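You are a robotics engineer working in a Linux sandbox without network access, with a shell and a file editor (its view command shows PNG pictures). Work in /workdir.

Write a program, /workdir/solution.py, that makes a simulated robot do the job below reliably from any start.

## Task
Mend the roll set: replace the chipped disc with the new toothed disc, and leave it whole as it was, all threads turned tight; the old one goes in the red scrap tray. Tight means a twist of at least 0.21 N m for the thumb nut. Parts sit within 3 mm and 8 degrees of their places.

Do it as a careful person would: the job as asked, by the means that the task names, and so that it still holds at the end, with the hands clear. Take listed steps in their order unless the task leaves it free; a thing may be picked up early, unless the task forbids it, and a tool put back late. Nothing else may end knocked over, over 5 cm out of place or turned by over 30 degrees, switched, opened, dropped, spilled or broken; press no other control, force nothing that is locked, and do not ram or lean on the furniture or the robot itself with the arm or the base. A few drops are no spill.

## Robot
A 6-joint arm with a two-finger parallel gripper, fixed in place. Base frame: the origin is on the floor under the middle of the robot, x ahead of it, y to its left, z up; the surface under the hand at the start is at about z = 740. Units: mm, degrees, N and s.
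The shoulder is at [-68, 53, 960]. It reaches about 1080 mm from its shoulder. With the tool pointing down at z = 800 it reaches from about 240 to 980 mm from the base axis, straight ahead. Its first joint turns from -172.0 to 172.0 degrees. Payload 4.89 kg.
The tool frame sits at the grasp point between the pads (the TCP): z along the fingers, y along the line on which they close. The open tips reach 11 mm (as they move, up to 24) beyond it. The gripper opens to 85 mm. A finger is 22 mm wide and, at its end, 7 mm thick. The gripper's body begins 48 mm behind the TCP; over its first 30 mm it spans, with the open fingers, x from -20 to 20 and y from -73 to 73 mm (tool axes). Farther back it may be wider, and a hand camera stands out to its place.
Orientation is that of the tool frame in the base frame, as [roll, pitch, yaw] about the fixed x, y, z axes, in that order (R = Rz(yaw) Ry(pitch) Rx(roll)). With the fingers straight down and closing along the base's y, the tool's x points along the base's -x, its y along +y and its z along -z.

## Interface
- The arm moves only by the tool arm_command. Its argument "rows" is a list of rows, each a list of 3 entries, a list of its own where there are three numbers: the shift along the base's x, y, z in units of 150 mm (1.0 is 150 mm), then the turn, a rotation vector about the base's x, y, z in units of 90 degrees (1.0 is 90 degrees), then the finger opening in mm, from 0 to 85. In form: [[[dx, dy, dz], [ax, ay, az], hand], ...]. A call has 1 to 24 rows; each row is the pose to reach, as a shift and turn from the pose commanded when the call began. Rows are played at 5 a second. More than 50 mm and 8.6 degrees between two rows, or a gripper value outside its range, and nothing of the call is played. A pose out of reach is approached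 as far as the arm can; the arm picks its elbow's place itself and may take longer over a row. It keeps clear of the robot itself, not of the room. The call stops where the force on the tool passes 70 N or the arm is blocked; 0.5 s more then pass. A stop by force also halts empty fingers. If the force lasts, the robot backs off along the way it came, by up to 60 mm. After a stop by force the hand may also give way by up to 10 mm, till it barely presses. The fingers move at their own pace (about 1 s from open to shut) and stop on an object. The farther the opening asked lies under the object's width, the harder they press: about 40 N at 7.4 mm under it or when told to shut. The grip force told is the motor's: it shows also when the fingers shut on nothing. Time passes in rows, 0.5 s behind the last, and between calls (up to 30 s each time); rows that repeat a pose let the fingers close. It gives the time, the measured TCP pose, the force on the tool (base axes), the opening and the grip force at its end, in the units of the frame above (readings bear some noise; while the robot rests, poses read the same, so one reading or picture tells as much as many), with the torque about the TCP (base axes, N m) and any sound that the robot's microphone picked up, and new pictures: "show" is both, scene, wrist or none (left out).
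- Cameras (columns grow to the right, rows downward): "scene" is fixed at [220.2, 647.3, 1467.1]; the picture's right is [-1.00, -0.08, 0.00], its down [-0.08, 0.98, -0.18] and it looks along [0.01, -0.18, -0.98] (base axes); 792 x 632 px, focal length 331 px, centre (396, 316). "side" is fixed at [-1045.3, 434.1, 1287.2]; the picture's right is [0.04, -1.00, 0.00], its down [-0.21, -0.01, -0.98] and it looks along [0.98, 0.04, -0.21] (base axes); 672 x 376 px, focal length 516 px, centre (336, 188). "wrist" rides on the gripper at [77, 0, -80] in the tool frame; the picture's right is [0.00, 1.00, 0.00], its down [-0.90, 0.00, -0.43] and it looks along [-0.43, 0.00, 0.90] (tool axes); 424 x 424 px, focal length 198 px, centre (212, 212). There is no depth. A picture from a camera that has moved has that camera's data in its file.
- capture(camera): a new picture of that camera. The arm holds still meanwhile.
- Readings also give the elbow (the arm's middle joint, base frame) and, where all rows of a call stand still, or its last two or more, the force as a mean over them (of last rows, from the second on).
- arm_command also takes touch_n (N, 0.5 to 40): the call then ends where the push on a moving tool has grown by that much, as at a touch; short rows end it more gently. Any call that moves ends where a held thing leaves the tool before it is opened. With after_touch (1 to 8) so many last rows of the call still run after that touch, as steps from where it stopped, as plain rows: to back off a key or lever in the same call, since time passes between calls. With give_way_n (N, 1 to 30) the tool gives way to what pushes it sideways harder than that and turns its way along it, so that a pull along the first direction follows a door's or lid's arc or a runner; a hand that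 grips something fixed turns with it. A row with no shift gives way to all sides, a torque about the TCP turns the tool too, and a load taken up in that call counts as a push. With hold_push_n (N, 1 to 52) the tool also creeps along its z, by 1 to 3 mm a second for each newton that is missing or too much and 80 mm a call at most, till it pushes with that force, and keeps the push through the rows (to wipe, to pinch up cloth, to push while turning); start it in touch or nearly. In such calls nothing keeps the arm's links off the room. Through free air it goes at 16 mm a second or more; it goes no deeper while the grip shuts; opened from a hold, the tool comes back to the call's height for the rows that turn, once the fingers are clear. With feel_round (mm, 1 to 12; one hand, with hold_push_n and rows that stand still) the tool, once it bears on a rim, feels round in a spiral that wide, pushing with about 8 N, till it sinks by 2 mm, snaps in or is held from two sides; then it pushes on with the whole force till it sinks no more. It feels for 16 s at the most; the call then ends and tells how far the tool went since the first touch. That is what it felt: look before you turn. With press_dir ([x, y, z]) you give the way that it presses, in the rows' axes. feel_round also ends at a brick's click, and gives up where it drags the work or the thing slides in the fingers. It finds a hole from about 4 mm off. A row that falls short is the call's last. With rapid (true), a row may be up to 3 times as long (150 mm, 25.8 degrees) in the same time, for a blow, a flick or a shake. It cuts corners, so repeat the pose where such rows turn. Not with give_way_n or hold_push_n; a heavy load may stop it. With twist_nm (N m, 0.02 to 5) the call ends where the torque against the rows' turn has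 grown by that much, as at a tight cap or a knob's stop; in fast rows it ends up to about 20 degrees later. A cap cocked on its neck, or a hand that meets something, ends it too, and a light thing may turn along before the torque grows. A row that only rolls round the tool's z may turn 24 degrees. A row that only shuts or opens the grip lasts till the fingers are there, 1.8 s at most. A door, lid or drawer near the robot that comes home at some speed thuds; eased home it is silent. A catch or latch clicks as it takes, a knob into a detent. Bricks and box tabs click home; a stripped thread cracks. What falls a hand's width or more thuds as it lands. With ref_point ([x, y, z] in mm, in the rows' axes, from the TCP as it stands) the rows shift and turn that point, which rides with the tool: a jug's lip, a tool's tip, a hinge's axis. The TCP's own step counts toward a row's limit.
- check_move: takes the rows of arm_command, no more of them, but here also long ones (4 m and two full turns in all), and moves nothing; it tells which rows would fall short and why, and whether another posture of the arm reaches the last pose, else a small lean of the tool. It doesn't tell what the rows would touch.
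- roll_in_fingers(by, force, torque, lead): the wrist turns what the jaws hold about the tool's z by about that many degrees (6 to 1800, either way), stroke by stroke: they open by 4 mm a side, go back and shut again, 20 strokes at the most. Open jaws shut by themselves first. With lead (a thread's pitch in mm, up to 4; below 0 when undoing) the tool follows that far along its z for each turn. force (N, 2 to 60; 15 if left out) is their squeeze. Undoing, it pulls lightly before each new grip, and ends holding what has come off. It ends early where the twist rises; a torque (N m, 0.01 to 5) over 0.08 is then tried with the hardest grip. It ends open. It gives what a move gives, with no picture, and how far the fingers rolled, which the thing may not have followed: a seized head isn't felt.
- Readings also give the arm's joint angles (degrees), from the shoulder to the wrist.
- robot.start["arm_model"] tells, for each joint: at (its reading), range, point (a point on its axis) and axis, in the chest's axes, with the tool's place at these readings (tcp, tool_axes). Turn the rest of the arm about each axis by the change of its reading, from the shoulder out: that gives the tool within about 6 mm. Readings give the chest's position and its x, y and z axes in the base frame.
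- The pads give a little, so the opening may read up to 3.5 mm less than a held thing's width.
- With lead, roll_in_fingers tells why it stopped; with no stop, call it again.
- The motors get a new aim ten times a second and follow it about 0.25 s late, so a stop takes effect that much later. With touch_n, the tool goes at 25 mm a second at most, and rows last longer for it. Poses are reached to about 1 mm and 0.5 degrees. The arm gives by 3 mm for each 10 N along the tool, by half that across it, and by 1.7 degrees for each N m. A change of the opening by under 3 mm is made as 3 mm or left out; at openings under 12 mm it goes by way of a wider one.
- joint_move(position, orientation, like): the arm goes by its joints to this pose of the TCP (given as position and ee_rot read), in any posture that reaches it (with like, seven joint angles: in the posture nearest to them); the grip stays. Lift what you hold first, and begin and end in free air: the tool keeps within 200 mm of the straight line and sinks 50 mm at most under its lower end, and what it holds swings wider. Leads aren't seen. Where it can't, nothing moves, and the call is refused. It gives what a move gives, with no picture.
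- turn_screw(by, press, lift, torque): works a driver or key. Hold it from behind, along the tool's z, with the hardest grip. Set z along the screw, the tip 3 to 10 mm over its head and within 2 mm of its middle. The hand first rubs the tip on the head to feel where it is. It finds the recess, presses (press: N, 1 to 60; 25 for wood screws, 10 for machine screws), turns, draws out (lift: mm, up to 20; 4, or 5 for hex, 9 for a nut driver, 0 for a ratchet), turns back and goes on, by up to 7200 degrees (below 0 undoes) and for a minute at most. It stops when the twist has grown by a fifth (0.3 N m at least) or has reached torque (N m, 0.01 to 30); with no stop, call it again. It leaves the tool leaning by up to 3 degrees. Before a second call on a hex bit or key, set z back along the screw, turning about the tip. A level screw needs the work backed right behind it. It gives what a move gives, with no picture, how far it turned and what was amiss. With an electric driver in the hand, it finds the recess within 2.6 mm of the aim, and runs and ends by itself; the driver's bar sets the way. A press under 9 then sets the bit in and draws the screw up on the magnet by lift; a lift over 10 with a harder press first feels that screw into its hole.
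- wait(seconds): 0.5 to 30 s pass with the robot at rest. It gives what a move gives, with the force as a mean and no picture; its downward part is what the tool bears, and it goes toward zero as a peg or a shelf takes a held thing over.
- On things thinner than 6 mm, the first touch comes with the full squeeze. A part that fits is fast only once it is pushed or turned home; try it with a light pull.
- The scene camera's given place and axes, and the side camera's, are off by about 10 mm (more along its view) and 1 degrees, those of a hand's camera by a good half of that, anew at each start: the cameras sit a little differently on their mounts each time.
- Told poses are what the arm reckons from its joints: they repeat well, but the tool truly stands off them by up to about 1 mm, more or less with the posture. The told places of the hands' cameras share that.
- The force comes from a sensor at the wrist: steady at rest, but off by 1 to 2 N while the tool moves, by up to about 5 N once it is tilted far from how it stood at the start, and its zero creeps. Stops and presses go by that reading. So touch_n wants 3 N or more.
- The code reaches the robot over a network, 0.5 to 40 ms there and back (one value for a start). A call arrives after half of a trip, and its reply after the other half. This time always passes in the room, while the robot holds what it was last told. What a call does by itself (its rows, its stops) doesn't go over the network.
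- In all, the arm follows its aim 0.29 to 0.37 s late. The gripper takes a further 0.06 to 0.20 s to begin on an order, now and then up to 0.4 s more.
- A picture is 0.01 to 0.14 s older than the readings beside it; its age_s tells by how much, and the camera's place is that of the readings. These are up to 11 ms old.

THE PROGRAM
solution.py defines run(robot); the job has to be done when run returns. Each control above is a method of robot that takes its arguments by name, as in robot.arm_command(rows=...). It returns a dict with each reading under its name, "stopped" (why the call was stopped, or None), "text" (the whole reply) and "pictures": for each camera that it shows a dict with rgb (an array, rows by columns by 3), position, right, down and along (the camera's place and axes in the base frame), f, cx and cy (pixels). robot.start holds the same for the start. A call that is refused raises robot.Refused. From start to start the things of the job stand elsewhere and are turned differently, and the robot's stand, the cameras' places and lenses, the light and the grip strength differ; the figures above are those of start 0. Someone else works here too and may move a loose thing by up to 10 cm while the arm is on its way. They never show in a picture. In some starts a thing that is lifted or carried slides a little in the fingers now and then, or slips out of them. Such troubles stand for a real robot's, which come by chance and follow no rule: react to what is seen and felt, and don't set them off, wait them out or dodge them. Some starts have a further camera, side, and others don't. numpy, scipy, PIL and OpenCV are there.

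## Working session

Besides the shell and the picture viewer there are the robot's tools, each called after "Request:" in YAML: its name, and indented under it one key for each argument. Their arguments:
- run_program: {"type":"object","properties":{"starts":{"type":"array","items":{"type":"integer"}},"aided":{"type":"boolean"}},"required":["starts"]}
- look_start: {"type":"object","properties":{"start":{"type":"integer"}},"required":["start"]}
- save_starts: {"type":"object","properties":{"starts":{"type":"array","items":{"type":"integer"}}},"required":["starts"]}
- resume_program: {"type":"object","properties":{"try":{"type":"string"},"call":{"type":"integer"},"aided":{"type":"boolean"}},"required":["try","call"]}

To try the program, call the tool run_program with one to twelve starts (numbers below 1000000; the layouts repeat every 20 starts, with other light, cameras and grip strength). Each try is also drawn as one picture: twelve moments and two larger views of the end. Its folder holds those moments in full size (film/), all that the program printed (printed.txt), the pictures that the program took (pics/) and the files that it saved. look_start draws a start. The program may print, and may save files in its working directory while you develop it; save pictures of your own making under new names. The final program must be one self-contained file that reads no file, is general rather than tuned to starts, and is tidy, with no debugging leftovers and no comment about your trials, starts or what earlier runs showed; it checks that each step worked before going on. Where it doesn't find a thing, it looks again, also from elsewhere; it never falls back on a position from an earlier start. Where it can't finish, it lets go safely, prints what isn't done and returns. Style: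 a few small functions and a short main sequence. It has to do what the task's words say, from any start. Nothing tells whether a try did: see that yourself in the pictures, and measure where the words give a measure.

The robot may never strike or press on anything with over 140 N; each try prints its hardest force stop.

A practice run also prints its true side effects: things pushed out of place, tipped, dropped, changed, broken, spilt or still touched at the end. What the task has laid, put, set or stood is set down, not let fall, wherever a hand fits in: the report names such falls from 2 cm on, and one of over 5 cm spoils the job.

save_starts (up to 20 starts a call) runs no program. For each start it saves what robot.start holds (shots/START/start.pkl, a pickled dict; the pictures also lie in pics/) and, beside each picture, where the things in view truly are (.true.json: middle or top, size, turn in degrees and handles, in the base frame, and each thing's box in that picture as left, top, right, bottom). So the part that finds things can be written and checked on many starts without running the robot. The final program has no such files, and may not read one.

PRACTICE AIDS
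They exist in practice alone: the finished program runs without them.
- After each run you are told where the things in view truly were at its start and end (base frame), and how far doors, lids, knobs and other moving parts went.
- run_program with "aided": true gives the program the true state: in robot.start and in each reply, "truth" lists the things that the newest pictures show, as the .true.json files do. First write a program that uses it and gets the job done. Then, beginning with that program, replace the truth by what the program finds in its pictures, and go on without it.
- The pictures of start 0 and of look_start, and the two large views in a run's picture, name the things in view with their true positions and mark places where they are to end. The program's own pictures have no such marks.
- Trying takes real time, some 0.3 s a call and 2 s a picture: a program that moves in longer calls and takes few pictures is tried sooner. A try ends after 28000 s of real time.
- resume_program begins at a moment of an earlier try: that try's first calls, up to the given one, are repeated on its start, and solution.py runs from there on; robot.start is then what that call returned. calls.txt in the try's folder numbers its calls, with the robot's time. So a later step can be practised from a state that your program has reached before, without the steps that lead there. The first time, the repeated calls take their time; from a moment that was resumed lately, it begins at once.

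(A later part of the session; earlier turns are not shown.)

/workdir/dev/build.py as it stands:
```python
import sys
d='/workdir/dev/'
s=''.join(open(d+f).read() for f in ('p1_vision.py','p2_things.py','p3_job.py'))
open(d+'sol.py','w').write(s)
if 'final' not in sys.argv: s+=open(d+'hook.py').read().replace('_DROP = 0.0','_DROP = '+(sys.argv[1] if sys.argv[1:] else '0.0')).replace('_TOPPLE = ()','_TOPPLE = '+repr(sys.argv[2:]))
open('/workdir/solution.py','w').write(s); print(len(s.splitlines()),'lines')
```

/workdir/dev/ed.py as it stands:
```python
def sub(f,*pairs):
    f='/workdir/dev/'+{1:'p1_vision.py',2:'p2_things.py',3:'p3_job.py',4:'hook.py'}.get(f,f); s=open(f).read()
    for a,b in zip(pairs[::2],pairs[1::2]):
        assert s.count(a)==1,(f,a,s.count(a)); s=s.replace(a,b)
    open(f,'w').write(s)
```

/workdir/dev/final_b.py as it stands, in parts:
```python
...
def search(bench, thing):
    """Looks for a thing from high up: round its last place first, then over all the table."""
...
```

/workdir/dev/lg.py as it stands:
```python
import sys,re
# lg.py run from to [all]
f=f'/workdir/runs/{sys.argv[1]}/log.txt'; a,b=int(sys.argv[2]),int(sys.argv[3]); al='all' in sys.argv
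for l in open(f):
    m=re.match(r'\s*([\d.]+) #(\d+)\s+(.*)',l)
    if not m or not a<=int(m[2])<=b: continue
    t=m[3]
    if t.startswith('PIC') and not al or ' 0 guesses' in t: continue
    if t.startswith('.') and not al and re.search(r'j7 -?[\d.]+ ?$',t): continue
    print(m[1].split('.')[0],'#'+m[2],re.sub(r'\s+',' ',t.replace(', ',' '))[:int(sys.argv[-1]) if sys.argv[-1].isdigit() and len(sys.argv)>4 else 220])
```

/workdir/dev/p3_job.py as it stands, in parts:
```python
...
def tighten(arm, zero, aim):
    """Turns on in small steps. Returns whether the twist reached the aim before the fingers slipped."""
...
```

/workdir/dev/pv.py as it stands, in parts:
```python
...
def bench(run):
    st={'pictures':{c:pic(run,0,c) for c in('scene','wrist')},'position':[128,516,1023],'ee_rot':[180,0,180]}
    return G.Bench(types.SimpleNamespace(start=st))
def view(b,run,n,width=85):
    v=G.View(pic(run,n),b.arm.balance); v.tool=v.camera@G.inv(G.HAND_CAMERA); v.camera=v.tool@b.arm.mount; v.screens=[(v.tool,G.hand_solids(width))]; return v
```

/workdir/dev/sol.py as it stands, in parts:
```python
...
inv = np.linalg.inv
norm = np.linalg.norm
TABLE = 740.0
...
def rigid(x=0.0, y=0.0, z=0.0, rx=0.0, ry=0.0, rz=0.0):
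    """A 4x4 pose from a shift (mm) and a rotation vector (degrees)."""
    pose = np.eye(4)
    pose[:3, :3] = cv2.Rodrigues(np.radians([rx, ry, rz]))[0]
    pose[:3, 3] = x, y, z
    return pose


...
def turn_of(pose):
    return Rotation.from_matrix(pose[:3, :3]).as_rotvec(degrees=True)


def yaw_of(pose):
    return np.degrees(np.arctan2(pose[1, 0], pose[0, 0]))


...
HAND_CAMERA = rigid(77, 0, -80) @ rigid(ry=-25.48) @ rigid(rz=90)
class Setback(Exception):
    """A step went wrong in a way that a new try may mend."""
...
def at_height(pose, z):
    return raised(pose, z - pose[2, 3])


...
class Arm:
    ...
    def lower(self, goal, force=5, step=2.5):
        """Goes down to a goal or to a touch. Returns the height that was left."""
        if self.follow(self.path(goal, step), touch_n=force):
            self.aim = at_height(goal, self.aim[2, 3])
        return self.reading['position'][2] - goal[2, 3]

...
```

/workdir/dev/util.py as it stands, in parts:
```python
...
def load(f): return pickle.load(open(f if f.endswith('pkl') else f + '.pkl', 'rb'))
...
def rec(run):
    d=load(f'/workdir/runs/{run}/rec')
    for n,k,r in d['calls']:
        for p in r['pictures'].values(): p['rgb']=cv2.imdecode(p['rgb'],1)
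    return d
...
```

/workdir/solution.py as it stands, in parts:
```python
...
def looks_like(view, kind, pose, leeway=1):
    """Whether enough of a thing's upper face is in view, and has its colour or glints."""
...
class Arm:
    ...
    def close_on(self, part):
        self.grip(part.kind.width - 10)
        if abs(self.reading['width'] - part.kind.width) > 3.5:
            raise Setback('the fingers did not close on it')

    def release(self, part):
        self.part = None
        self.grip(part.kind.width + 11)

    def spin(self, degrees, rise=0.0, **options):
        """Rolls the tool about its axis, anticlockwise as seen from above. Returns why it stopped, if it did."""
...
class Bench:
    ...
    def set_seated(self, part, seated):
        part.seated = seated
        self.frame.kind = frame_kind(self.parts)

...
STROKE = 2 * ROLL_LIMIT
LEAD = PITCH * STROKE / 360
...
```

Request:
run_program:
  starts: [511,513]
  aided: true

```text
start 511: the program ran to its end; ended at 923 s after 485 calls; force stops 0; side effects: none; picture: runs/027_start511/film.png
truly, at the start (base frame, mm): roll frame middle [598.0, 460.0, 792.0], turned -57.0 degrees; drive gear middle [588.0, 477.0, 761.0], turned -57.0 degrees; drive gear middle [609.0, 443.0, 761.0], turned -47.0 degrees; toothed disc middle [588.0, 477.0, 771.0], turned -57.0 degrees; spacing collar middle [588.0, 477.0, 781.0], turned -57.0 degrees; toothed disc middle [372.0, 414.0, 745.0], turned -104.0 degrees; toothed disc middle [588.0, 477.0, 791.0], turned -57.0 degrees; bearing plate middle [598.0, 460.0, 810.0], turned -57.0 degrees; hand crank middle [565.0, 462.0, 842.0], turned -57.0 degrees; thumb nut middle [557.0, 524.0, 814.0], turned -57.0 degrees; thumb nut middle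 [640.0, 396.0, 814.0], turned -57.0 degrees; chipped disc middle [609.0, 443.0, 781.0], turned -47.0 degrees; red scrap tray top [871.0, 374.0, 744.0], turned -24.0 degrees
truly, at the end (base frame, mm): roll frame middle [602.0, 462.0, 792.0], turned -57.0 degrees; drive gear middle [591.0, 479.0, 761.0], turned -57.0 degrees; drive gear middle [613.0, 446.0, 761.0], turned -46.0 degrees; toothed disc middle [591.0, 479.0, 771.0], turned -57.0 degrees; spacing collar middle [591.0, 479.0, 781.0], turned -57.0 degrees; toothed disc middle [614.0, 446.0, 781.0], turned -46.0 degrees; toothed disc middle [591.0, 479.0, 791.0], turned 4.0 degrees; bearing plate middle [603.0, 462.0, 810.0], turned -56.0 degrees; hand crank middle [568.0, 464.0, 842.0], turned -57.0 degrees; thumb nut middle [560.0, 526.0, 814.0], turned -70.0 degrees; thumb nut middle [644.0, 399.0, 814.0], turned -61.0 degrees; chipped disc middle [875.0, 376.0, 749.0], turned -155.0 degrees; red scrap tray top [871.0, 374.0, 744.0], turned -24.0 degrees; leaflet middle [743.0, 701.0, 873.0], turned -42.0 degrees; scrap tray middle [871.0, 374.0, 752.0], turned -24.0 degrees
upper disc: it slipped from the fingers; trying again
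new disc: it has slid in the fingers; trying again
end t 923.3 cpu 90

start 513: the program ran to its end; ended at 967 s after 555 calls; force stops 0; side effects: none; picture: runs/027_start513/film.png
truly, at the start (base frame, mm): roll frame middle [507.0, 477.0, 792.0], turned -53.0 degrees; drive gear middle [495.0, 493.0, 761.0], turned -53.0 degrees; drive gear middle [519.0, 461.0, 761.0], turned -43.0 degrees; toothed disc middle [495.0, 493.0, 771.0], turned -53.0 degrees; spacing collar middle [495.0, 493.0, 781.0], turned -53.0 degrees; toothed disc middle [433.0, 859.0, 745.0], turned 89.0 degrees; toothed disc middle [495.0, 493.0, 791.0], turned -53.0 degrees; bearing plate middle [507.0, 477.0, 810.0], turned -53.0 degrees; hand crank middle [473.0, 476.0, 842.0], turned -53.0 degrees; thumb nut middle [461.0, 537.0, 814.0], turned -53.0 degrees; thumb nut middle [553.0, 416.0, 814.0], turned -53.0 degrees; chipped disc middle [519.0, 461.0, 781.0], turned -43.0 degrees; red scrap tray top [713.0, 325.0, 744.0], turned -31.0 degrees; scrap tray middle [713.0, 325.0, 752.0], turned -31.0 degrees
truly, at the end (base frame, mm): roll frame middle [507.0, 476.0, 792.0], turned -53.0 degrees; drive gear middle [495.0, 492.0, 761.0], turned -53.0 degrees; drive gear middle [519.0, 460.0, 761.0], turned -43.0 degrees; toothed disc middle [495.0, 492.0, 771.0], turned -53.0 degrees; spacing collar middle [495.0, 492.0, 781.0], turned -53.0 degrees; toothed disc middle [519.0, 461.0, 781.0], turned -103.0 degrees; toothed disc middle [495.0, 493.0, 791.0], turned -173.0 degrees; bearing plate middle [507.0, 476.0, 810.0], turned -53.0 degrees; hand crank middle [473.0, 476.0, 842.0], turned -53.0 degrees; thumb nut middle [461.0, 537.0, 814.0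], turned -7.0 degrees; thumb nut middle [552.0, 416.0, 814.0], turned -113.0 degrees; chipped disc middle [715.0, 324.0, 749.0], turned -154.0 degrees; scrap tray middle [713.0, 325.0, 752.0], turned -31.0 degrees; leaflet middle [807.0, 714.0, 873.0], turned -53.0 degrees
new disc: it had to be taken with a leaning hand; trying again
new disc: it has slid in the fingers; trying again
new disc: it slipped from the fingers; trying again
left thumb nut: it slipped from the fingers; trying again
end t 967.3 cpu 98
```

```bash
cd /workdir/dev; cp final_b.py ../solution.py; cat > t53.py <<'E'
from util import *
import re
run=sys.argv[1]; d=rec(run); last=None
steps={int(m[1]):m[2] for l in open(f'../runs/{run}/log.txt') if (m:=re.search(r'#(\d+) +> ((?:pick_seated|install|unscrew|screw_down|park|pick_loose).*)',l))}
for i,c in enumerate(d['calls']):
    T=[t for t in c[2].get('truth',[]) if t['name']=='roll frame']
    if T:
        s=(tuple(T[0]['centre']),T[0]['yaw'])
        if s!=last: print(i,s,[steps[k] for k in steps if k<i][-2:]); last=s
E
python3 t53.py 027_start511; grep "calibrate\|insert\|tighten" ../runs/027_start511/log.txt | cut -c1-150
```

```text
0 ((598.0, 460.0, 792.0), -57.0) []
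53 ((599.0, 460.0, 792.0), -58.0) ['pick_seated left thumb nut', 'unscrew left thumb nut']
93 ((600.0, 461.0, 792.0), -57.0) ['pick_seated right thumb nut', 'unscrew right thumb nut']
344 ((601.0, 461.0, 792.0), -56.0) ['install right thumb nut', 'screw_down right thumb nut']
349 ((602.0, 461.0, 792.0), -56.0) ['install right thumb nut', 'screw_down right thumb nut']
399 ((602.0, 462.0, 792.0), -56.0) ['pick_loose left thumb nut', 'install left thumb nut']
430 ((602.0, 462.0, 792.0), -57.0) ['install left thumb nut', 'screw_down left thumb nut']
  85.8 #27   = calibrate mount [ 2.21 10.41  0.15  0.89  0.15  0.23] frame [600.59 462.21 740.     0.     0.   -56.86] best 0.76
 528.6 #252   = insert off [-1.2   1.96  0.1   0.14  0.54 -0.23]
 563.0 #274   = insert off [-2.66  3.09  0.36 -0.33 -0.05  0.22]
 597.8 #296   = insert off [-2.03  3.06  0.04  0.05  0.22 -0.15]
 632.2 #318   = insert off [-2.35  3.03  0.33  0.17 -0.39 -0.03]
 668.8 #340   = insert off [-3.22  3.54 -0.12 -0.33  0.14  0.06]
 748.7 #379    = tighten True twist 0.42
 785.5 #401   = insert off [-3.81  3.15 -0.1  -0.18  0.13 -0.15]
 878.9 #452    = tighten True twist 0.40
 906.8 #472   = insert off [-0.83  0.66  0.05  0.08 -0.16 -0.62]
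```

```bash
cd /workdir/dev; grep -n "unscrew" ../runs/027_start513/log.txt; n=$(grep "> unscrew right" ../runs/027_start513/log.txt | head -1 | sed -E 's/.*#([0-9]+).*/\1/'); python3 lg.py 027_start513 $((n+18)) $((n+40)) all 150; sed -n '88,135p' ../runs/026_start513/calls.txt | awk '{printf "%s:%s%s ", $1,$2,substr($4,1,1)}'
```

```text
84: 137.6 #46    > unscrew left thumb nut
135: 232.0 #90    > unscrew right thumb nut
274 #108 . 14 [552.4 416.2 838.0] [179.9 0.0 8.2] F [-0.2 1.0 0.2] T -0.03 w 29.6 41.4 j7 -160.0 
275 #109 . 1 [552.4 416.2 838.0] [179.9 0.0 8.3] F [-0.1 0.6 0.1] T -0.01 w 40.9 0.1 j7 -160.0 
279 #110 . 14 [552.5 416.1 838.2] [179.9 -0.1 48.0] F [-0.4 0.7 -0.1] T -0.01 w 40.9 0.0 j7 160.2 
280 #111 . 1 [552.4 416.2 838.3] [179.9 -0.1 48.0] F [-0.3 1.1 0.0] T -0.01 w 30.0 39.4 j7 160.2 
283 #112 . 14 [552.3 415.9 839.3] [179.8 0.1 8.2] F [0.2 0.9 -0.2] T -0.03 w 30.0 39.9 j7 -159.9 
284 #113 . 2 [552.3 415.9 839.3] [179.8 0.1 8.2] F [0.8 0.7 -5.7] T 0.0 w 30.0 40.2 j7 -159.9 
285 #114 . 1 [552.3 415.9 839.3] [179.8 0.1 8.2] F [-0.2 0.6 -0.6] T 0.0 w 30.0 40.0 j7 -159.9 
287 #115 . 1 [552.3 415.9 839.3] [179.8 0.1 8.2] F [0.1 1.0 -0.2] T 0.0 w 40.9 0.0 j7 -159.9 
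290 #116 . 14 [552.2 415.7 839.3] [-179.9 -0.1 48.0] F [0.4 0.6 -0.1] T 0.0 w 40.9 0.1 j7 160.1 
291 #117 . 1 [552.2 415.8 839.3] [-179.9 -0.1 48.0] F [0.1 1.1 0.2] T 0.0 w 29.3 37.3 j7 160.2 
295 #118 . 14 [552.4 416.1 840.3] [179.9 0.0 8.2] F [0.3 0.6 0.0] T -0.01 w 29.3 36.7 j7 -159.9 
296 #119 . 2 [552.4 416.1 842.2] [179.9 0.1 8.1] F [-0.1 0.5 -0.7] T -0.01 w 29.3 36.5 j7 -159.8 
297 #120 . 3 {'touch_n': 25} [552.5 416.2 850.5] [179.9 0.1 8.1] F [-0.1 0.7 -0.8] T -0.01 w 29.3 36.8 j7 -159.8 
297 #120 > park right thumb nut
300 #121 . 9 [599.6 560.5 781.5] [179.8 0.0 8.1] F [0.0 0.3 -0.9] T 0.0 w 29.3 36.7 j7 -151.9 
304 #122 . 19 [600.4 560.4 801.2] [179.9 -0.2 -133.9] F [0.2 0.9 -0.7] T 0.01 w 29.3 36.8 j7 -10.0 
305 #123 . 1 [600.1 560.8 781.4] [179.9 -0.2 -133.8] F [-0.3 0.9 -0.4] T 0.01 w 29.3 37.4 j7 -10.1 
307 #124 . 10 {'touch_n': 4} [600.3 560.0 765.6] [179.9 -0.2 -133.8] F [0.2 1.2 0.8] T 0.01 w 29.3 36.6 j7 -10.1 stopped in row 9: the force on the tool change
308 #125 . 1 [600.3 560.0 765.6] [179.9 -0.2 -133.8] F [-0.2 0.8 0.2] T 0.01 w 40.5 0.0 j7 -10.1 
310 #126 . 7 [599.8 559.8 900.4] [179.9 -0.2 -133.8] F [0.1 0.7 -0.6] T 0.0 w 40.5 0.1 j7 -10.1 
311 #127 . 1 [600.0 559.9 900.2] [179.9 -0.2 -133.8] F [0.2 0.7 -0.5] T 0.0 w 40.5 0.1 j7 -10.1 
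311 #128 PIC 127
311 #128 = sightings right thumb nut 1 guesses 0.81 [ 600.37 559.55 740. -133.26]
311 #128 > transfer bearing plate
311 #128 > pick_seated bearing plate
314 #129 . 11 [506.3 476.2 899.9] [-179.9 0.3 -53.0] F [-0.1 0.8 0.1] T 0.01 w 52.4 0.1 j7 -92.1 
314 #130 PIC 129
314 #130 = sightings roll frame 1 guesses 0.84 [506.34 476.23 740. -52.82]
314 #130 = on_seat bearing plate True rel 0.98 dz 0.2 colour True
88:238.1a 89:239.3a 90:241.1a 91:242.7a 92:246.2a 93:247.4a 94:250.8a 95:252.3a 96:255.7a 97:256.9a 98:260.4a 99:261.6a 100:265.1a 101:266.1a 102:269.6a 103:271.0a 104:274.6a 105:275.9a 106:279.3a 107:280.8a 108:284.2a 109:285.2a 110:288.7a 111:289.9a 112:293.4a 113:294.4a 114:295.7a 115:296.9a 116:298.2a 117:299.0a 118:301.2a 119:301.2c 120:302.2a 121:302.2c 122:303.7a 123:303.7c 124:308.8a 125:312.1a 126:313.3a 127:315.1a 128:316.5a 129:320.0a 130:321.0a 131:324.5a 132:325.7a 133:329.1a 134:330.4a 135:333.8a 
```

```bash
cd /workdir/dev; python3 lg.py 027_start511 16 32 170; python3 lg.py 027_start511 262 276 all 160;  python3 lg.py 027_start511 44 52 all 160; grep -h "insert off" ../runs/02[1-3]*/log.txt ../runs/027_start513/log.txt | sed -E 's/.*\[(.*)\]/\1/' | awk '{print sqrt($1*$1+$2*$2)}' | sort -n | awk '{a[NR]=$1} END{print NR, a[int(NR/2)], a[int(NR*0.9)], a[NR]}'
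```

```text
30 #16 = sightings roll frame 6 guesses 0.73 [603.09 458.94 737.61 -56.68]
49 #18 = sightings roll frame 1 guesses 0.74 [597.33 456.82 736.56 -56.69]
53 #20 = sightings roll frame 1 guesses 0.76 [597.03 456.97 737.36 -56.7 ]
57 #22 = sightings roll frame 1 guesses 0.72 [596.88 455.95 736.8 -56.61]
63 #24 = sightings roll frame 1 guesses last moved [ 0.39 -2.76 -4.83 0. 0. -0.32] q 0.21
63 #24 = sightings roll frame 6 guesses 0.69 [606.64 458.72 736.43 -56.89]
85 #27 = sightings roll frame 1 guesses last moved [ 0.82 -1.29 -1.37 0. 0. 0.16] q 0.17
85 #27 = sightings roll frame 6 guesses 0.71 [594.36 466.01 737.41 -56.88]
85 #27 = calibrate mount [ 2.21 10.41 0.15 0.89 0.15 0.23] frame [600.59 462.21 740. 0. 0. -56.86] best 0.76
85 #27 = sightings scrap tray 6 guesses 0.50 [855.36 384.7 740. 157.01]
85 #27 = sightings scrap tray 6 guesses 0.53 [872.02 370.51 740. 157.51]
85 #27 = sightings scrap tray 6 guesses 0.42 [858.06 378.66 740. 155.99] 0.37 [891.33 382.54 740. 70.59]
85 #27 = sightings scrap tray 3 guesses last moved [-2.68 1.26 0. 0. 0. 0.1 ] q 0.09
85 #27 = sightings scrap tray 6 guesses 0.68 [874.57 375.71 740. 156.35]
85 #27 = sightings new disc 4 guesses 0.85 [374.19 416.21 740. 76.02]
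85 #27 > transfer hand crank
85 #27 > pick_seated hand crank
118 #29 = sightings roll frame 1 guesses 0.75 [600.68 461.81 740. -56.79]
118 #29 = on_seat hand crank True rel 0.90 dz -0.5 colour True
541 #262 . 8 {'touch_n': 5} [431.7 502.4 765.3] [179.9 -0.1 -129.9] F [-0.1 -0.4 -0.1] T 0.01 w 40.5 0.0 j7 -9.0 
542 #263 . 1 [431.6 502.4 765.2] [179.9 -0.1 -129.9] F [-0.2 -0.4 0.0] T 0.01 w 28.4 32.8 j7 -9.0 
542 #264 PIC 263
542 #264 = pick_loose spacing collar hold [ 0.22 -0.32 -24.86 0.07 0.05 3.41] moved [ 0. 0. 0. 0. 0. -0.6] q 0.75
542 #264 > install spacing collar
546 #265 . 12 [431.5 502.5 780.9] [179.9 -0.1 -50.2] F [-0.1 0.0 -0.4] T 0.01 w 28.4 32.9 j7 -88.7 
548 #266 . 10 [611.4 446.9 900.0] [179.9 0.0 -50.2] F [0.0 -0.1 -0.4] T -0.01 w 28.4 32.9 j7 -101.6 
549 #267 . 1 [611.3 447.1 900.1] [179.9 -0.1 -50.2] F [0.0 -0.2 -0.5] T -0.01 w 28.4 32.8 j7 -101.6 
550 #268 . 1 [611.3 447.1 900.0] [179.9 -0.1 -49.7] F [-0.1 -0.2 -0.7] T 0.0 w 28.4 32.9 j7 -102.1 
550 #269 PIC 268
550 #269 = sightings roll frame 1 guesses 0.83 [602.35 463.33 740. -56.57]
550 #269 = hold moved [ 0.03 0.1 -0. 0. 0. 2.88] q 0.73
551 #270 . 1 [613.9 447.7 900.1] [179.9 -0.1 -49.7] F [0.2 -0.6 -0.3] T 0.0 w 28.4 33.0 j7 -102.2 
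552 #271 . 2 [613.7 447.4 853.2] [179.9 -0.1 -50.2] F [-0.1 0.1 -0.2] T 0.01 w 28.4 32.9 j7 -101.7 
554 #272 . 19 {'touch_n': 6} [613.9 447.4 846.2] [179.9 -0.1 -50.2] F [0.1 0.0 0.5] T 0.01 w 28.4 32.9 j7 -101.6 stopped in row 6: the force on the tool changed by as mu
561 #273 . 2 {'hold_push_n': 8 'feel_round': 3} [609.4 447.0 810.5] [179.5 0.1 -50.2] F [-0.3 0.0 1.3] T 0.0 w 28.4 33.1 j7 -101.6 stopped in row 2: it sank and bears ag
563 #274 . 2 {'touch_n': 6} [609.4 447.1 810.5] [179.6 0.0 -50.2] F [0.1 -0.1 0.9] T 0.0 w 28.4 33.1 j7 -101.5 stopped in row 2: the force on the tool changed by as much
563 #274 = insert off [-2.66 3.09 0.36 -0.33 -0.05 0.22]
564 #275 . 1 [609.5 447.0 810.5] [179.6 0.0 -50.2] F [0.2 -0.1 0.6] T 0.0 w 39.2 0.0 j7 -101.5 
565 #276 . 5 [609.2 447.0 899.9] [179.6 0.0 -50.2] F [-0.1 -0.6 -0.1] T 0.0 w 39.2 0.1 j7 -101.5 
141 #44 PIC 43
141 #44 = sightings roll frame 1 guesses 0.75 [601.09 461.91 740. -56.95]
141 #44 = on_seat left thumb nut True rel 0.92 dz -0.5 colour True
147 #45 . 20 [559.1 526.1 900.6] [-180.0 0.3 143.9] F [-0.3 -0.4 0.1] T 0.0 w 41.6 0.1 j7 72.0 
150 #46 . 11 [559.1 525.6 900.5] [179.9 0.1 56.0] F [-0.4 0.0 0.2] T 0.01 w 41.6 0.1 j7 159.9 
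151 #47 . 2 [559.4 525.9 854.9] [179.9 0.1 56.0] F [-0.3 -0.1 0.4] T 0.0 w 41.6 0.0 j7 159.9 
153 #48 . 6 {'touch_n': 5} [559.3 525.9 832.6] [179.9 0.1 56.0] F [-0.1 -0.1 0.2] T 0.0 w 41.6 0.0 j7 159.9 
153 #48 > unscrew left thumb nut
154 #49 . 1 [558.6 526.2 832.5] [-180.0 0.0 56.0] F [-3.3 1.4 0.6] T 0.04 w 29.5 33.3 j7 159.9 
158 #50 . 14 [558.2 524.5 833.8] [179.7 0.2 15.7] F [-5.1 -3.9 1.5] T -0.05 w 29.3 31.8 j7 -159.9 
160 #51 . 1 [558.2 524.5 833.8] [179.7 0.2 15.9] F [-0.4 -0.3 0.0] T -0.01 w 40.5 0.1 j7 -160.0 
163 #52 . 14 [559.2 525.8 833.5] [179.9 0.0 56.0] F [-0.1 -0.1 0.1] T 0.0 w 40.5 0.1 j7 159.9 
61 0.390512 0.623939 0.75
```

```bash
cd /workdir/dev; cat > t54.py <<'E'
from util import *
import sol as G
for run in sys.argv[1:]:
    d=load(f'/workdir/runs/{run}/rec'); C=d['calls']; print(run); k=0
    for i,c in enumerate(C):
        if c[0]=='capture' and (8<i<45 or 255<i<272):
            p=c[2]['pictures']['wrist']; cam=np.eye(4); cam[:3]=np.transpose([p[k] for k in('right','down','along','position')]); tool=cam@G.inv(G.HAND_CAMERA); r=C[i-1][2]
            m=G.rigid(*r['position']); m[:3,:3]=G.Rotation.from_euler('xyz',r['ee_rot'],degrees=True).as_matrix()
            print(i,np.round(tool[:3,3]),round(G.yaw_of(tool)),'off',np.round(tool[:3,3]-r['position'],1),'rot',np.round(G.turn_of(tool@G.inv(m)),2),'used-read',np.round(c[2]['mine']['tool'][:3,3]-r['position'],1),p['f'])
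E
python3 t54.py 027_start511 027_start513 | cut -c1-140
```

```text
027_start511
9 [  27.  635. 1129.] -87 off [ 0.5 -3.8 -1.6] rot [ 0.04 -0.01  0.05] used-read [ 1.8 -0.5  0.1] 198.3
11 [ 541.  417. 1128.] -139 off [-2.1 -2.8 -1.6] rot [ 0.05 -0.01 -0.  ] used-read [-0.4  0.2  0. ] 198.3
13 [ 203.  621. 1128.] -103 off [-0.2 -3.6 -1.7] rot [ 0.1  -0.05  0.04] used-read [ 1.1 -0.3 -0.1] 198.3
15 [ 606.  327. 1128.] -149 off [-2.2 -2.3 -1.9] rot [-0.03 -0.05  0.02] used-read [-0.5  0.8 -0.2] 198.3
17 [584. 446. 968.] -146 off [-2.4 -2.4 -2. ] rot [ 0.05 -0.01  0.01] used-read [-0.3  0.5 -0.3] 198.3
19 [548. 508. 929.] -147 off [-2.5 -2.2 -1.9] rot [ 0.09 -0.06 -0.01] used-read [-0.3  0.4 -0.2] 198.3
21 [625. 390. 928.] -146 off [-2.2 -2.2 -1.6] rot [ 0.05 -0.04  0.  ] used-read [0.  0.2 0.1] 198.3
23 [571. 422. 918.] -57 off [ 2.  -3.1 -1.8] rot [ 0.06 -0.01 -0.04] used-read [ 4.2 -0.5 -0.1] 198.3
26 [566. 447. 918.] 123 off [-1.5  2.  -1.7] rot [ 0.05 -0.01 -0.04] used-read [0.6 4.3 0. ] 198.3
28 [587. 476. 898.] -147 off [-2.5 -2.4 -1.5] rot [ 0.02 -0.06  0.01] used-read [-0.4 -0.   0.2] 198.3
41 [488. 298. 898.] -145 off [-2.  -2.5 -1.7] rot [-0.01 -0.04 -0.05] used-read [ 0.1 -0.2  0. ] 198.3
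43 [561. 523. 898.] -57 off [ 2.2 -3.2 -1.9] rot [ 0.1  -0.05  0.03] used-read [ 4.2 -0.7 -0.1] 198.3
256 [429. 499. 898.] -126 off [-1.7 -3.2 -1.7] rot [ 0.06 -0.03 -0.01] used-read [ 0.1 -0.2 -0. ] 198.3
259 [429. 500. 798.] -127 off [-1.5 -2.7 -2.1] rot [-0.02 -0.04  0.03] used-read [ 0.1  0.3 -0.4] 198.3
263 [430. 499. 763.] -130 off [-1.9 -3.  -2.1] rot [ 0.02 -0.06  0.  ] used-read [-0.3  0.  -0.3] 198.3
268 [614. 444. 898.] -50 off [ 2.3 -2.9 -1.5] rot [ 0.07  0.02 -0.03] used-read [3.9 0.  0.1] 198.3
027_start513
9 [ 624.  302. 1130.] -152 off [-0.5  0.3 -0. ] rot [-0.05 -0.14 -0.06] used-read [0.1 0.1 0.2] 198.3
11 [ 278.  601. 1130.] -110 off [-0.6  0.1  0.1] rot [-0.01 -0.03 -0.02] used-read [ 0.1 -0.1  0.2] 198.3
13 [ 543.  420. 1129.] -139 off [-0.6  0.3 -0.5] rot [-0.03 -0.02 -0.03] used-read [ 0.   0.1 -0.2] 198.3
15 [482. 462. 969.] -143 off [-0.6  0.  -0.5] rot [-0.05 -0.12 -0.05] used-read [ 0.1 -0.1 -0.2] 198.3
17 [448. 527. 930.] -143 off [-0.5  0.5 -0.2] rot [-0.04 -0.03 -0.06] used-read [0.1 0.3 0. ] 198.3
19 [533. 415. 930.] -143 off [-0.5  0.3  0.1] rot [ 0.   -0.06 -0.03] used-read [0.1 0.1 0.3] 198.3
21 [473. 445. 920.] -53 off [-0.5  0.4 -0.4] rot [-0.05 -0.04 -0.07] used-read [ 0.   0.2 -0.1] 198.3
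24 [468. 452. 920.] 127 off [-0.5 -0.1 -0.3] rot [-0.07 -0.05 -0.03] used-read [ 0.1 -0.3 -0. ] 198.3
26 [493. 492. 900.] -143 off [-0.6  0.1 -0.1] rot [ 0.   -0.04 -0.01] used-read [-0.  -0.1  0.2] 198.3
39 [299. 451. 900.] -118 off [-0.3  0.3 -0.2] rot [ 0.01 -0.09 -0.05] used-read [0.2 0.1 0. ] 198.3
41 [460. 537. 900.] -53 off [-1.   0.4 -0.4] rot [-0.02 -0.07 -0.08] used-read [-0.5  0.1 -0.2] 198.3
257 [460. 680. 763.] -106 off [-0.5 -0.1 -0.1] rot [-0.   -0.05 -0.04] used-read [ 0.  -0.2  0.2] 198.3
262 [518. 460. 900.] -43 off [-0.6  0.1 -0.2] rot [-0.09 -0.02 -0.02] used-read [-0.1 -0.1  0.1] 198.3
271 [379. 610. 899.] -118 off [-0.6  0.  -0.3] rot [-0.04 -0.06 -0.04] used-read [-0.1 -0.2 -0. ] 198.3
```

```bash
cd /workdir/dev; cat > t55.py <<'E'
from util import *
import sol as G, glob
def pose(r):
    m=G.rigid(*r['position']); m[:3,:3]=G.Rotation.from_euler('xyz',r['ee_rot'],degrees=True).as_matrix(); return m
def cam(p):
    c=np.eye(4); c[:3]=np.transpose([p[k] for k in('right','down','along','position')]); return c
rows=[]
for f in glob.glob('../shots/*/start.pkl'):
    s=load(f); e=G.inv(pose(s))@cam(s['pictures']['wrist'])@G.inv(G.HAND_CAMERA); rows.append([int(f.split('/')[2]),*e[:3,3],*G.turn_of(e),s['pictures']['wrist']['f']])
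rows=np.array(sorted(rows)); print(len(rows),'std',rows[:,1:].std(0).round(2),'max',abs(rows[:,1:]).max(0).round(2)); print(rows[np.linalg.norm(rows[:,1:4],axis=1)>1.3].round(2))
for f in sorted(glob.glob('../runs/02[157]*/rec.pkl')):
    C=load(f)['calls']; A=[];y=[];r=[]
    for i,c in enumerate(C):
        if c[0]=='capture' and C[i-1][0]!='capture':
            t=cam(c[2]['pictures']['wrist'])@G.inv(G.HAND_CAMERA); m=pose(C[i-1][2]); A.append(np.c_[np.eye(3),t[:3,:2]]); y.append((t-m)[:3,3]); r.append(G.turn_of(t@G.inv(m)))
    A=np.vstack(A); y=np.concatenate(y); r=np.concatenate(r); x=np.linalg.lstsq(A,y)[0]; w=np.linalg.lstsq(A,r)[0]
    print(f.split('/')[2],'base',x[:3].round(1),'tool',x[3:].round(1),'res %.2f'%(y-A@x).std(),'rot',w.round(2),'res %.3f'%(r-A@w).std())
print([k for k in C[9][2]])
E
python3 t55.py
```

```text
20 std [0.63 0.57 0.16 0.06 0.06 0.06 0.  ] max [  1.08   1.14   0.55   0.13   0.13   0.16 198.3 ]
[[  5.    -0.44   1.14   0.55   0.06   0.11  -0.01 198.3 ]]
021_start42 base [-0.6  0.8 -0.2] tool [-0.  0.] res 0.16 rot [-0.02 -0.03 -0.01  0.01  0.  ] res 0.031
021_start43 base [ 0.4 -0.6 -0.2] tool [-0.1 -0. ] res 0.16 rot [ 0.04  0.   -0.02  0.   -0.  ] res 0.031
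021_start44 base [ 0.3 -0.8 -0.3] tool [-0.1  0.1] res 0.16 rot [-0.05 -0.06  0.08 -0.01 -0.01] res 0.030
021_start46 base [ 0.6 -0.3 -0.2] tool [-0.1  0.2] res 0.15 rot [-0.02  0.01  0.13 -0.01 -0.  ] res 0.031
021_start47 base [-0.6  0.6 -0.2] tool [-0.1  0. ] res 0.16 rot [ 0.02 -0.03  0.    0.   -0.  ] res 0.032
021_start49 base [ 0.4  0.6 -0.1] tool [-0.1 -0. ] res 0.14 rot [ 0.02 -0.02 -0.02 -0.   -0.  ] res 0.031
021_start50 base [-0.8  0.5 -0.2] tool [-0.1  0. ] res 0.15 rot [ 0.    0.03  0.02  0.01 -0.01] res 0.032
021_start55 base [-0.2  0.8 -0.1] tool [-0.1 -0. ] res 0.15 rot [ 0.02 -0.07 -0.02  0.   -0.02] res 0.028
025_start44 base [ 0.2 -0.8 -0.1] tool [-0.2 -0. ] res 0.16 rot [-0.01 -0.07  0.08 -0.02  0.01] res 0.029
025_start46 base [ 0.7 -0.4 -0.3] tool [-0.1  0.2] res 0.13 rot [-0.02  0.    0.13 -0.01 -0.01] res 0.032
025_start507 base [ 0.8 -0.7 -0.3] tool [-0.1 -0. ] res 0.17 rot [-0.07  0.03 -0.    0.   -0.01] res 0.030
025_start527 base [ 0.  -1.  -0.2] tool [-0. -0.] res 0.14 rot [-0.05  0.02 -0.03 -0.   -0.  ] res 0.036
025_start550 base [-0.  -0.8 -0.2] tool [-0.1 -0. ] res 0.15 rot [ 0.04 -0.04  0.01 -0.01 -0.  ] res 0.027
025_start551 base [-0.6 -0.7 -0.2] tool [-0.  0.] res 0.19 rot [ 0.01 -0.06 -0.02  0.01 -0.02] res 0.027
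027_start511 base [ 0.3 -0.5 -1.8] tool [3.2 0. ] res 0.16 rot [ 0.04 -0.02  0.    0.02 -0.  ] res 0.031
027_start513 base [-0.7  0.1 -0.3] tool [-0.1 -0.1] res 0.16 rot [-0.04 -0.06 -0.03 -0.   -0.01] res 0.029
['stopped', 'text', 'taken', 'truth', 'pictures', 'mine']
```

```bash
cd /workdir/dev; python3 - <<'E'
from ed import sub
sub(2,"        self.mount, self.camera_offsets = HAND_CAMERA, []\n","        self.mount = HAND_CAMERA\n",
"""        self.camera_offsets.append(view.tool[:3, 3] - self.reading['position'])
        view.tool[:3, 3] -= np.median(self.camera_offsets[-12:], 0)
""","""        view.tool[:3, 3] = self.reading['position']
""")
sub(3,"""    if arm.lower(at_height(arm.aim, TABLE + part.entry + part.kind.height + 5), 25, 4) < -3:
        raise Setback('it sticks on the frame')
""","""    gripped = arm.aim
    if arm.lower(at_height(gripped, TABLE + part.entry + part.kind.height + 5), 25, 4) < -3:
        arm.lower(gripped, 25)
        arm.part = None
        raise Setback('it sticks on the frame')
""",
'''"""Turns on in small steps. Returns whether the twist reached the aim before the fingers slipped."""''',
'''"""Turns on in small steps until the twist passes the aim or the fingers slip. Returns the twist."""''',
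"    return twist > aim\n","    return twist\n",
"""            if not tighten(arm, zero, aim):
""","""            twist = tighten(arm, zero, aim)
            if twist <= aim:
""",
"""            else:
                return
    raise Setback('it does not turn tight')""","""            else:
                print(f'{nut.name}: tight at {twist:.2f} N m')
                return
    raise Setback('it does not turn tight')""")
E
python3 build.py; sed -n '/^def pick_seated/,/^def carry/p;/^def recover/,/^def transfer/p' p3_job.py
```

```text
1305 lines
def pick_seated(bench, part):
    """Takes a part off the frame; a nut is undone first."""
    arm = bench.arm
    if not seen_on_seat(bench, part):
        raise Setback('it is not seen on its seat')
    goal = seat_grip(bench, part)
    if part.kind is NUT:
        goal = goal @ rigid(rz=ROLL_LIMIT - wrist_roll(goal))
    arm.travel(raised(goal, 22))
    reach_down(arm, goal)
    if part.kind is NUT:
        unscrew(arm, part)
    else:
        arm.close_on(part)
    arm.part, arm.hold = part, inv(upright((0, 0), part.kind.height, 0))
    bench.set_seated(part, False)
    gripped = arm.aim
    if arm.lower(at_height(gripped, TABLE + part.entry + part.kind.height + 5), 25, 4) < -3:
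        arm.lower(gripped, 25)
        arm.part = None
        raise Setback('it sticks on the frame')


def carry(bench, goal):
def recover(bench, part):
    """After a setback: sets down a part that is still held, or else sees whether it sits on its seat."""
    arm = bench.arm
    if arm.part:
        return park(bench, part)
    arm.release(part)
    part.kind = part.upright
    bench.set_seated(part, part.seated or on_seat(bench, arm.look(over_seat(bench, part)), part))
    seated = seen_on_seat(bench, part)
    if part.pose is None:
        part.pose, part.dropped = bench.frame.pose @ at_height(part.seat, 0), not seated
    bench.set_seated(part, seated)


def transfer(bench, part, put):
```

```bash
cd /workdir/dev; python3 - <<'E'
from ed import sub
sub(3,"""        arm.lower(gripped, 25)
        arm.part = None
""","""        arm.lower(gripped, 25)
        arm.part = None
        bench.set_seated(part, True)
""","(0.45 if looks_like(view, part.kind, pose) else 0.7)","(0.45 if looks_like(view, part.kind, pose) else 0.76)")
E
python3 build.py; cat >> ../solution.py <<'E'
_us = unscrew
def unscrew(arm, nut):
    if 'right' in nut.name and not _S.get('early'):
        _S['early'] = 1
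        for stroke in range(5):
            arm.close_on(nut); arm.spin(STROKE, LEAD)
            if stroke < 4: arm.release(nut); arm.spin(-STROKE)
        return
    return _us(arm, nut)
E
```

```text
1306 lines
```

Request:
run_program:
  starts: [511,509]
  aided: true

```text
start 511: the program ran to its end; ended at 950 s after 499 calls; force stops 0; side effects: none; picture: runs/028_start511/film.png
truly, at the start (base frame, mm): roll frame middle [598.0, 460.0, 792.0], turned -57.0 degrees; drive gear middle [588.0, 477.0, 761.0], turned -57.0 degrees; drive gear middle [609.0, 443.0, 761.0], turned -47.0 degrees; toothed disc middle [588.0, 477.0, 771.0], turned -57.0 degrees; spacing collar middle [588.0, 477.0, 781.0], turned -57.0 degrees; toothed disc middle [372.0, 414.0, 745.0], turned -104.0 degrees; toothed disc middle [588.0, 477.0, 791.0], turned -57.0 degrees; bearing plate middle [598.0, 460.0, 810.0], turned -57.0 degrees; hand crank middle [565.0, 462.0, 842.0], turned -57.0 degrees; thumb nut middle [557.0, 524.0, 814.0], turned -57.0 degrees; thumb nut middle [640.0, 396.0, 814.0], turned -57.0 degrees; chipped disc middle [609.0, 443.0, 781.0], turned -47.0 degrees; red scrap tray top [871.0, 374.0, 744.0], turned -24.0 degrees
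truly, at the end (base frame, mm): roll frame middle [598.0, 460.0, 792.0], turned -57.0 degrees; drive gear middle [587.0, 476.0, 761.0], turned -57.0 degrees; drive gear middle [609.0, 443.0, 761.0], turned -45.0 degrees; toothed disc middle [587.0, 476.0, 771.0], turned -57.0 degrees; spacing collar middle [587.0, 476.0, 781.0], turned -57.0 degrees; toothed disc middle [609.0, 443.0, 781.0], turned 16.0 degrees; toothed disc middle [588.0, 477.0, 791.0], turned -57.0 degrees; bearing plate middle [599.0, 459.0, 810.0], turned -57.0 degrees; hand crank middle [564.0, 461.0, 842.0], turned -57.0 degrees; thumb nut middle [557.0, 523.0, 814.0], turned -58.0 degrees; thumb nut middle [640.0, 396.0, 814.0], turned 141.0 degrees; chipped disc middle [875.0, 373.0, 749.0], turned -156.0 degrees; red scrap tray top [871.0, 374.0, 744.0], turned -24.0 degrees; leaflet middle [743.0, 701.0, 873.0], turned -42.0 degrees; scrap tray middle [871.0, 374.0, 752.0], turned -24.0 degrees
right thumb nut: it sticks on the frame; trying again
new disc: it is no longer where it was; trying again
bearing plate: it has slid in the fingers; trying again
right thumb nut: tight at 0.40 N m
left thumb nut: tight at 0.36 N m
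end t 950.0 cpu 88

start 509: the program ran to its end; ended at 848 s after 461 calls; force stops 0; side effects: none; picture: runs/028_start509/film.png
truly, at the start (base frame, mm): roll frame middle [539.0, 318.0, 792.0], turned -33.0 degrees; drive gear middle [522.0, 329.0, 761.0], turned -33.0 degrees; drive gear middle [556.0, 307.0, 761.0], turned -23.0 degrees; toothed disc middle [522.0, 329.0, 771.0], turned -33.0 degrees; toothed disc middle [334.0, 546.0, 745.0], turned 77.0 degrees; bearing plate middle [539.0, 318.0, 810.0], turned -33.0 degrees; hand crank middle [508.0, 306.0, 842.0], turned -33.0 degrees; thumb nut middle [475.0, 359.0, 814.0], turned -33.0 degrees; thumb nut middle [603.0, 277.0, 814.0], turned -33.0 degrees; chipped disc middle [556.0, 307.0, 781.0], turned -23.0 degrees; red scrap tray top [683.0, 436.0, 744.0], turned -46.0 degrees
truly, at the end (base frame, mm): roll frame middle [539.0, 318.0, 792.0], turned -33.0 degrees; drive gear middle [523.0, 329.0, 761.0], turned -33.0 degrees; toothed disc middle [523.0, 329.0, 771.0], turned -33.0 degrees; toothed disc middle [557.0, 307.0, 781.0], turned 157.0 degrees; bearing plate middle [540.0, 318.0, 810.0], turned -33.0 degrees; hand crank middle [508.0, 306.0, 842.0], turned -33.0 degrees; thumb nut middle [476.0, 359.0, 814.0], turned -7.0 degrees; thumb nut middle [603.0, 277.0, 814.0], turned -161.0 degrees; chipped disc middle [683.0, 436.0, 749.0], turned -145.0 degrees; red scrap tray top [683.0, 436.0, 744.0], turned -46.0 degrees; scrap tray middle [683.0, 436.0, 752.0], turned -46.0 degrees
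right thumb nut: it sticks on the frame; trying again
right thumb nut: tight at 0.42 N m
left thumb nut: tight at 0.37 N m
end t 848.0 cpu 85
```

```bash
cd /workdir/dev; grep -h "calibrate\|insert off\|feel_round" ../runs/028*/log.txt | cut -c1-130; n=$(grep "SETBACK" ../runs/028_start511/log.txt | head -1 | sed -E 's/^[^#]*#([0-9]+).*/\1/'); python3 lg.py 028_start511 $((n-2)) $((n+3)) all 150; python3 build.py final; cp ../solution.py final_c.py
```

```text
  87.8 #25   = calibrate mount [ 3.61  1.76  8.96  0.4  -0.42 -0.4 ] frame [539.12 318.41 740.     0.     0.   -32.8 ] best 0.61
 505.9 #235   = insert off [ 0.08 -0.05 -0.   -0.11 -0.22 -0.13]
 538.4 #257   = insert off [ 0.02  0.08 -0.2   0.   -0.02 -0.15]
 570.4 #278   = insert off [-0.1  -0.1   0.1   0.11 -0.    0.15]
 600.8 #299   = insert off [ 0.16 -0.4  -0.2   0.02 -0.04  0.1 ]
 626.7 #319   = insert off [-0.12  0.33 -0.5  -0.03 -0.25  0.32]
 725.7 #380   = insert off [-0.03  0.02 -0.6  -0.16  0.13 -0.31]
 830.8 #448   = insert off [-0.56 -0.06 -0.   -0.02 -0.26  0.06]
  91.1 #27   = calibrate mount [ 1.81  7.53 -0.73  0.88  0.21  0.2 ] frame [598.19 460.2  740.     0.     0.   -56.86] best 0.76
 553.6 #251    . 2 {'hold_push_n': 8, 'feel_round': 3} [609.3, 442.7, 800.3] [-179.7, 0.6, -48.2] F [0.3, 1.4, 0.6] T -0.01 w 48.0
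 555.0 #252   = insert off [ 0.03  0.18 -1.2   0.16 -0.12  0.62]
 583.9 #272   = insert off [ 0.13  0.03 -0.    0.1  -0.24 -0.03]
 616.9 #293   = insert off [ 0.07 -0.6   0.1  -0.06  0.02  0.16]
 676.5 #336   = insert off [ 0.17 -0.63 -0.1  -0.02  0.04  0.08]
 703.0 #356   = insert off [-0.14  0.49 -0.5   0.19 -0.12 -0.04]
 818.7 #420   = insert off [ 0.03  0.45 -0.2  -0.02  0.02 -0.4 ]
 933.1 #486   = insert off [ 0.15 -0.27 -0.1   0.01 -0.12 -0.47]
298 #110 . 14 [639.8 396.5 838.4] [179.9 0.0 3.3] F [-0.4 -0.2 0.0] T -0.03 w 29.5 34.7 j7 -159.9 
300 #111 . 4 {'touch_n': 25} [638.1 397.3 842.8] [179.7 0.4 3.3] F [-2.2 2.1 -18.4] T -0.04 w 29.5 34.6 j7 -159.8 
302 #112 . 5 {'touch_n': 25} [639.9 396.1 839.1] [-180.0 0.1 3.3] F [-4.2 -2.1 -2.2] T -0.04 w 29.5 34.5 j7 -160.0 
302 #112 !! SETBACK pick_seated it sticks on the frame
302 #112 > recover right thumb nut
304 #113 . 1 [640.0 396.2 839.3] [-180.0 0.1 3.3] F [-0.3 -0.2 0.0] T 0.0 w 40.7 0.1 j7 -160.0 
305 #114 . 4 [640.1 396.4 900.1] [-180.0 0.1 3.3] F [-0.2 -0.3 -0.6] T -0.01 w 40.7 0.0 j7 -159.9 
308 #115 . 8 [640.0 396.5 900.2] [-180.0 0.1 -56.8] F [-0.5 -0.2 -0.2] T -0.02 w 40.7 0.0 j7 -99.9 
1212 lines
```

```bash
cd /workdir
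cmp solution.py dev/final_c.py && grep -c "_log\|truth" solution.py
```

```text
0
```

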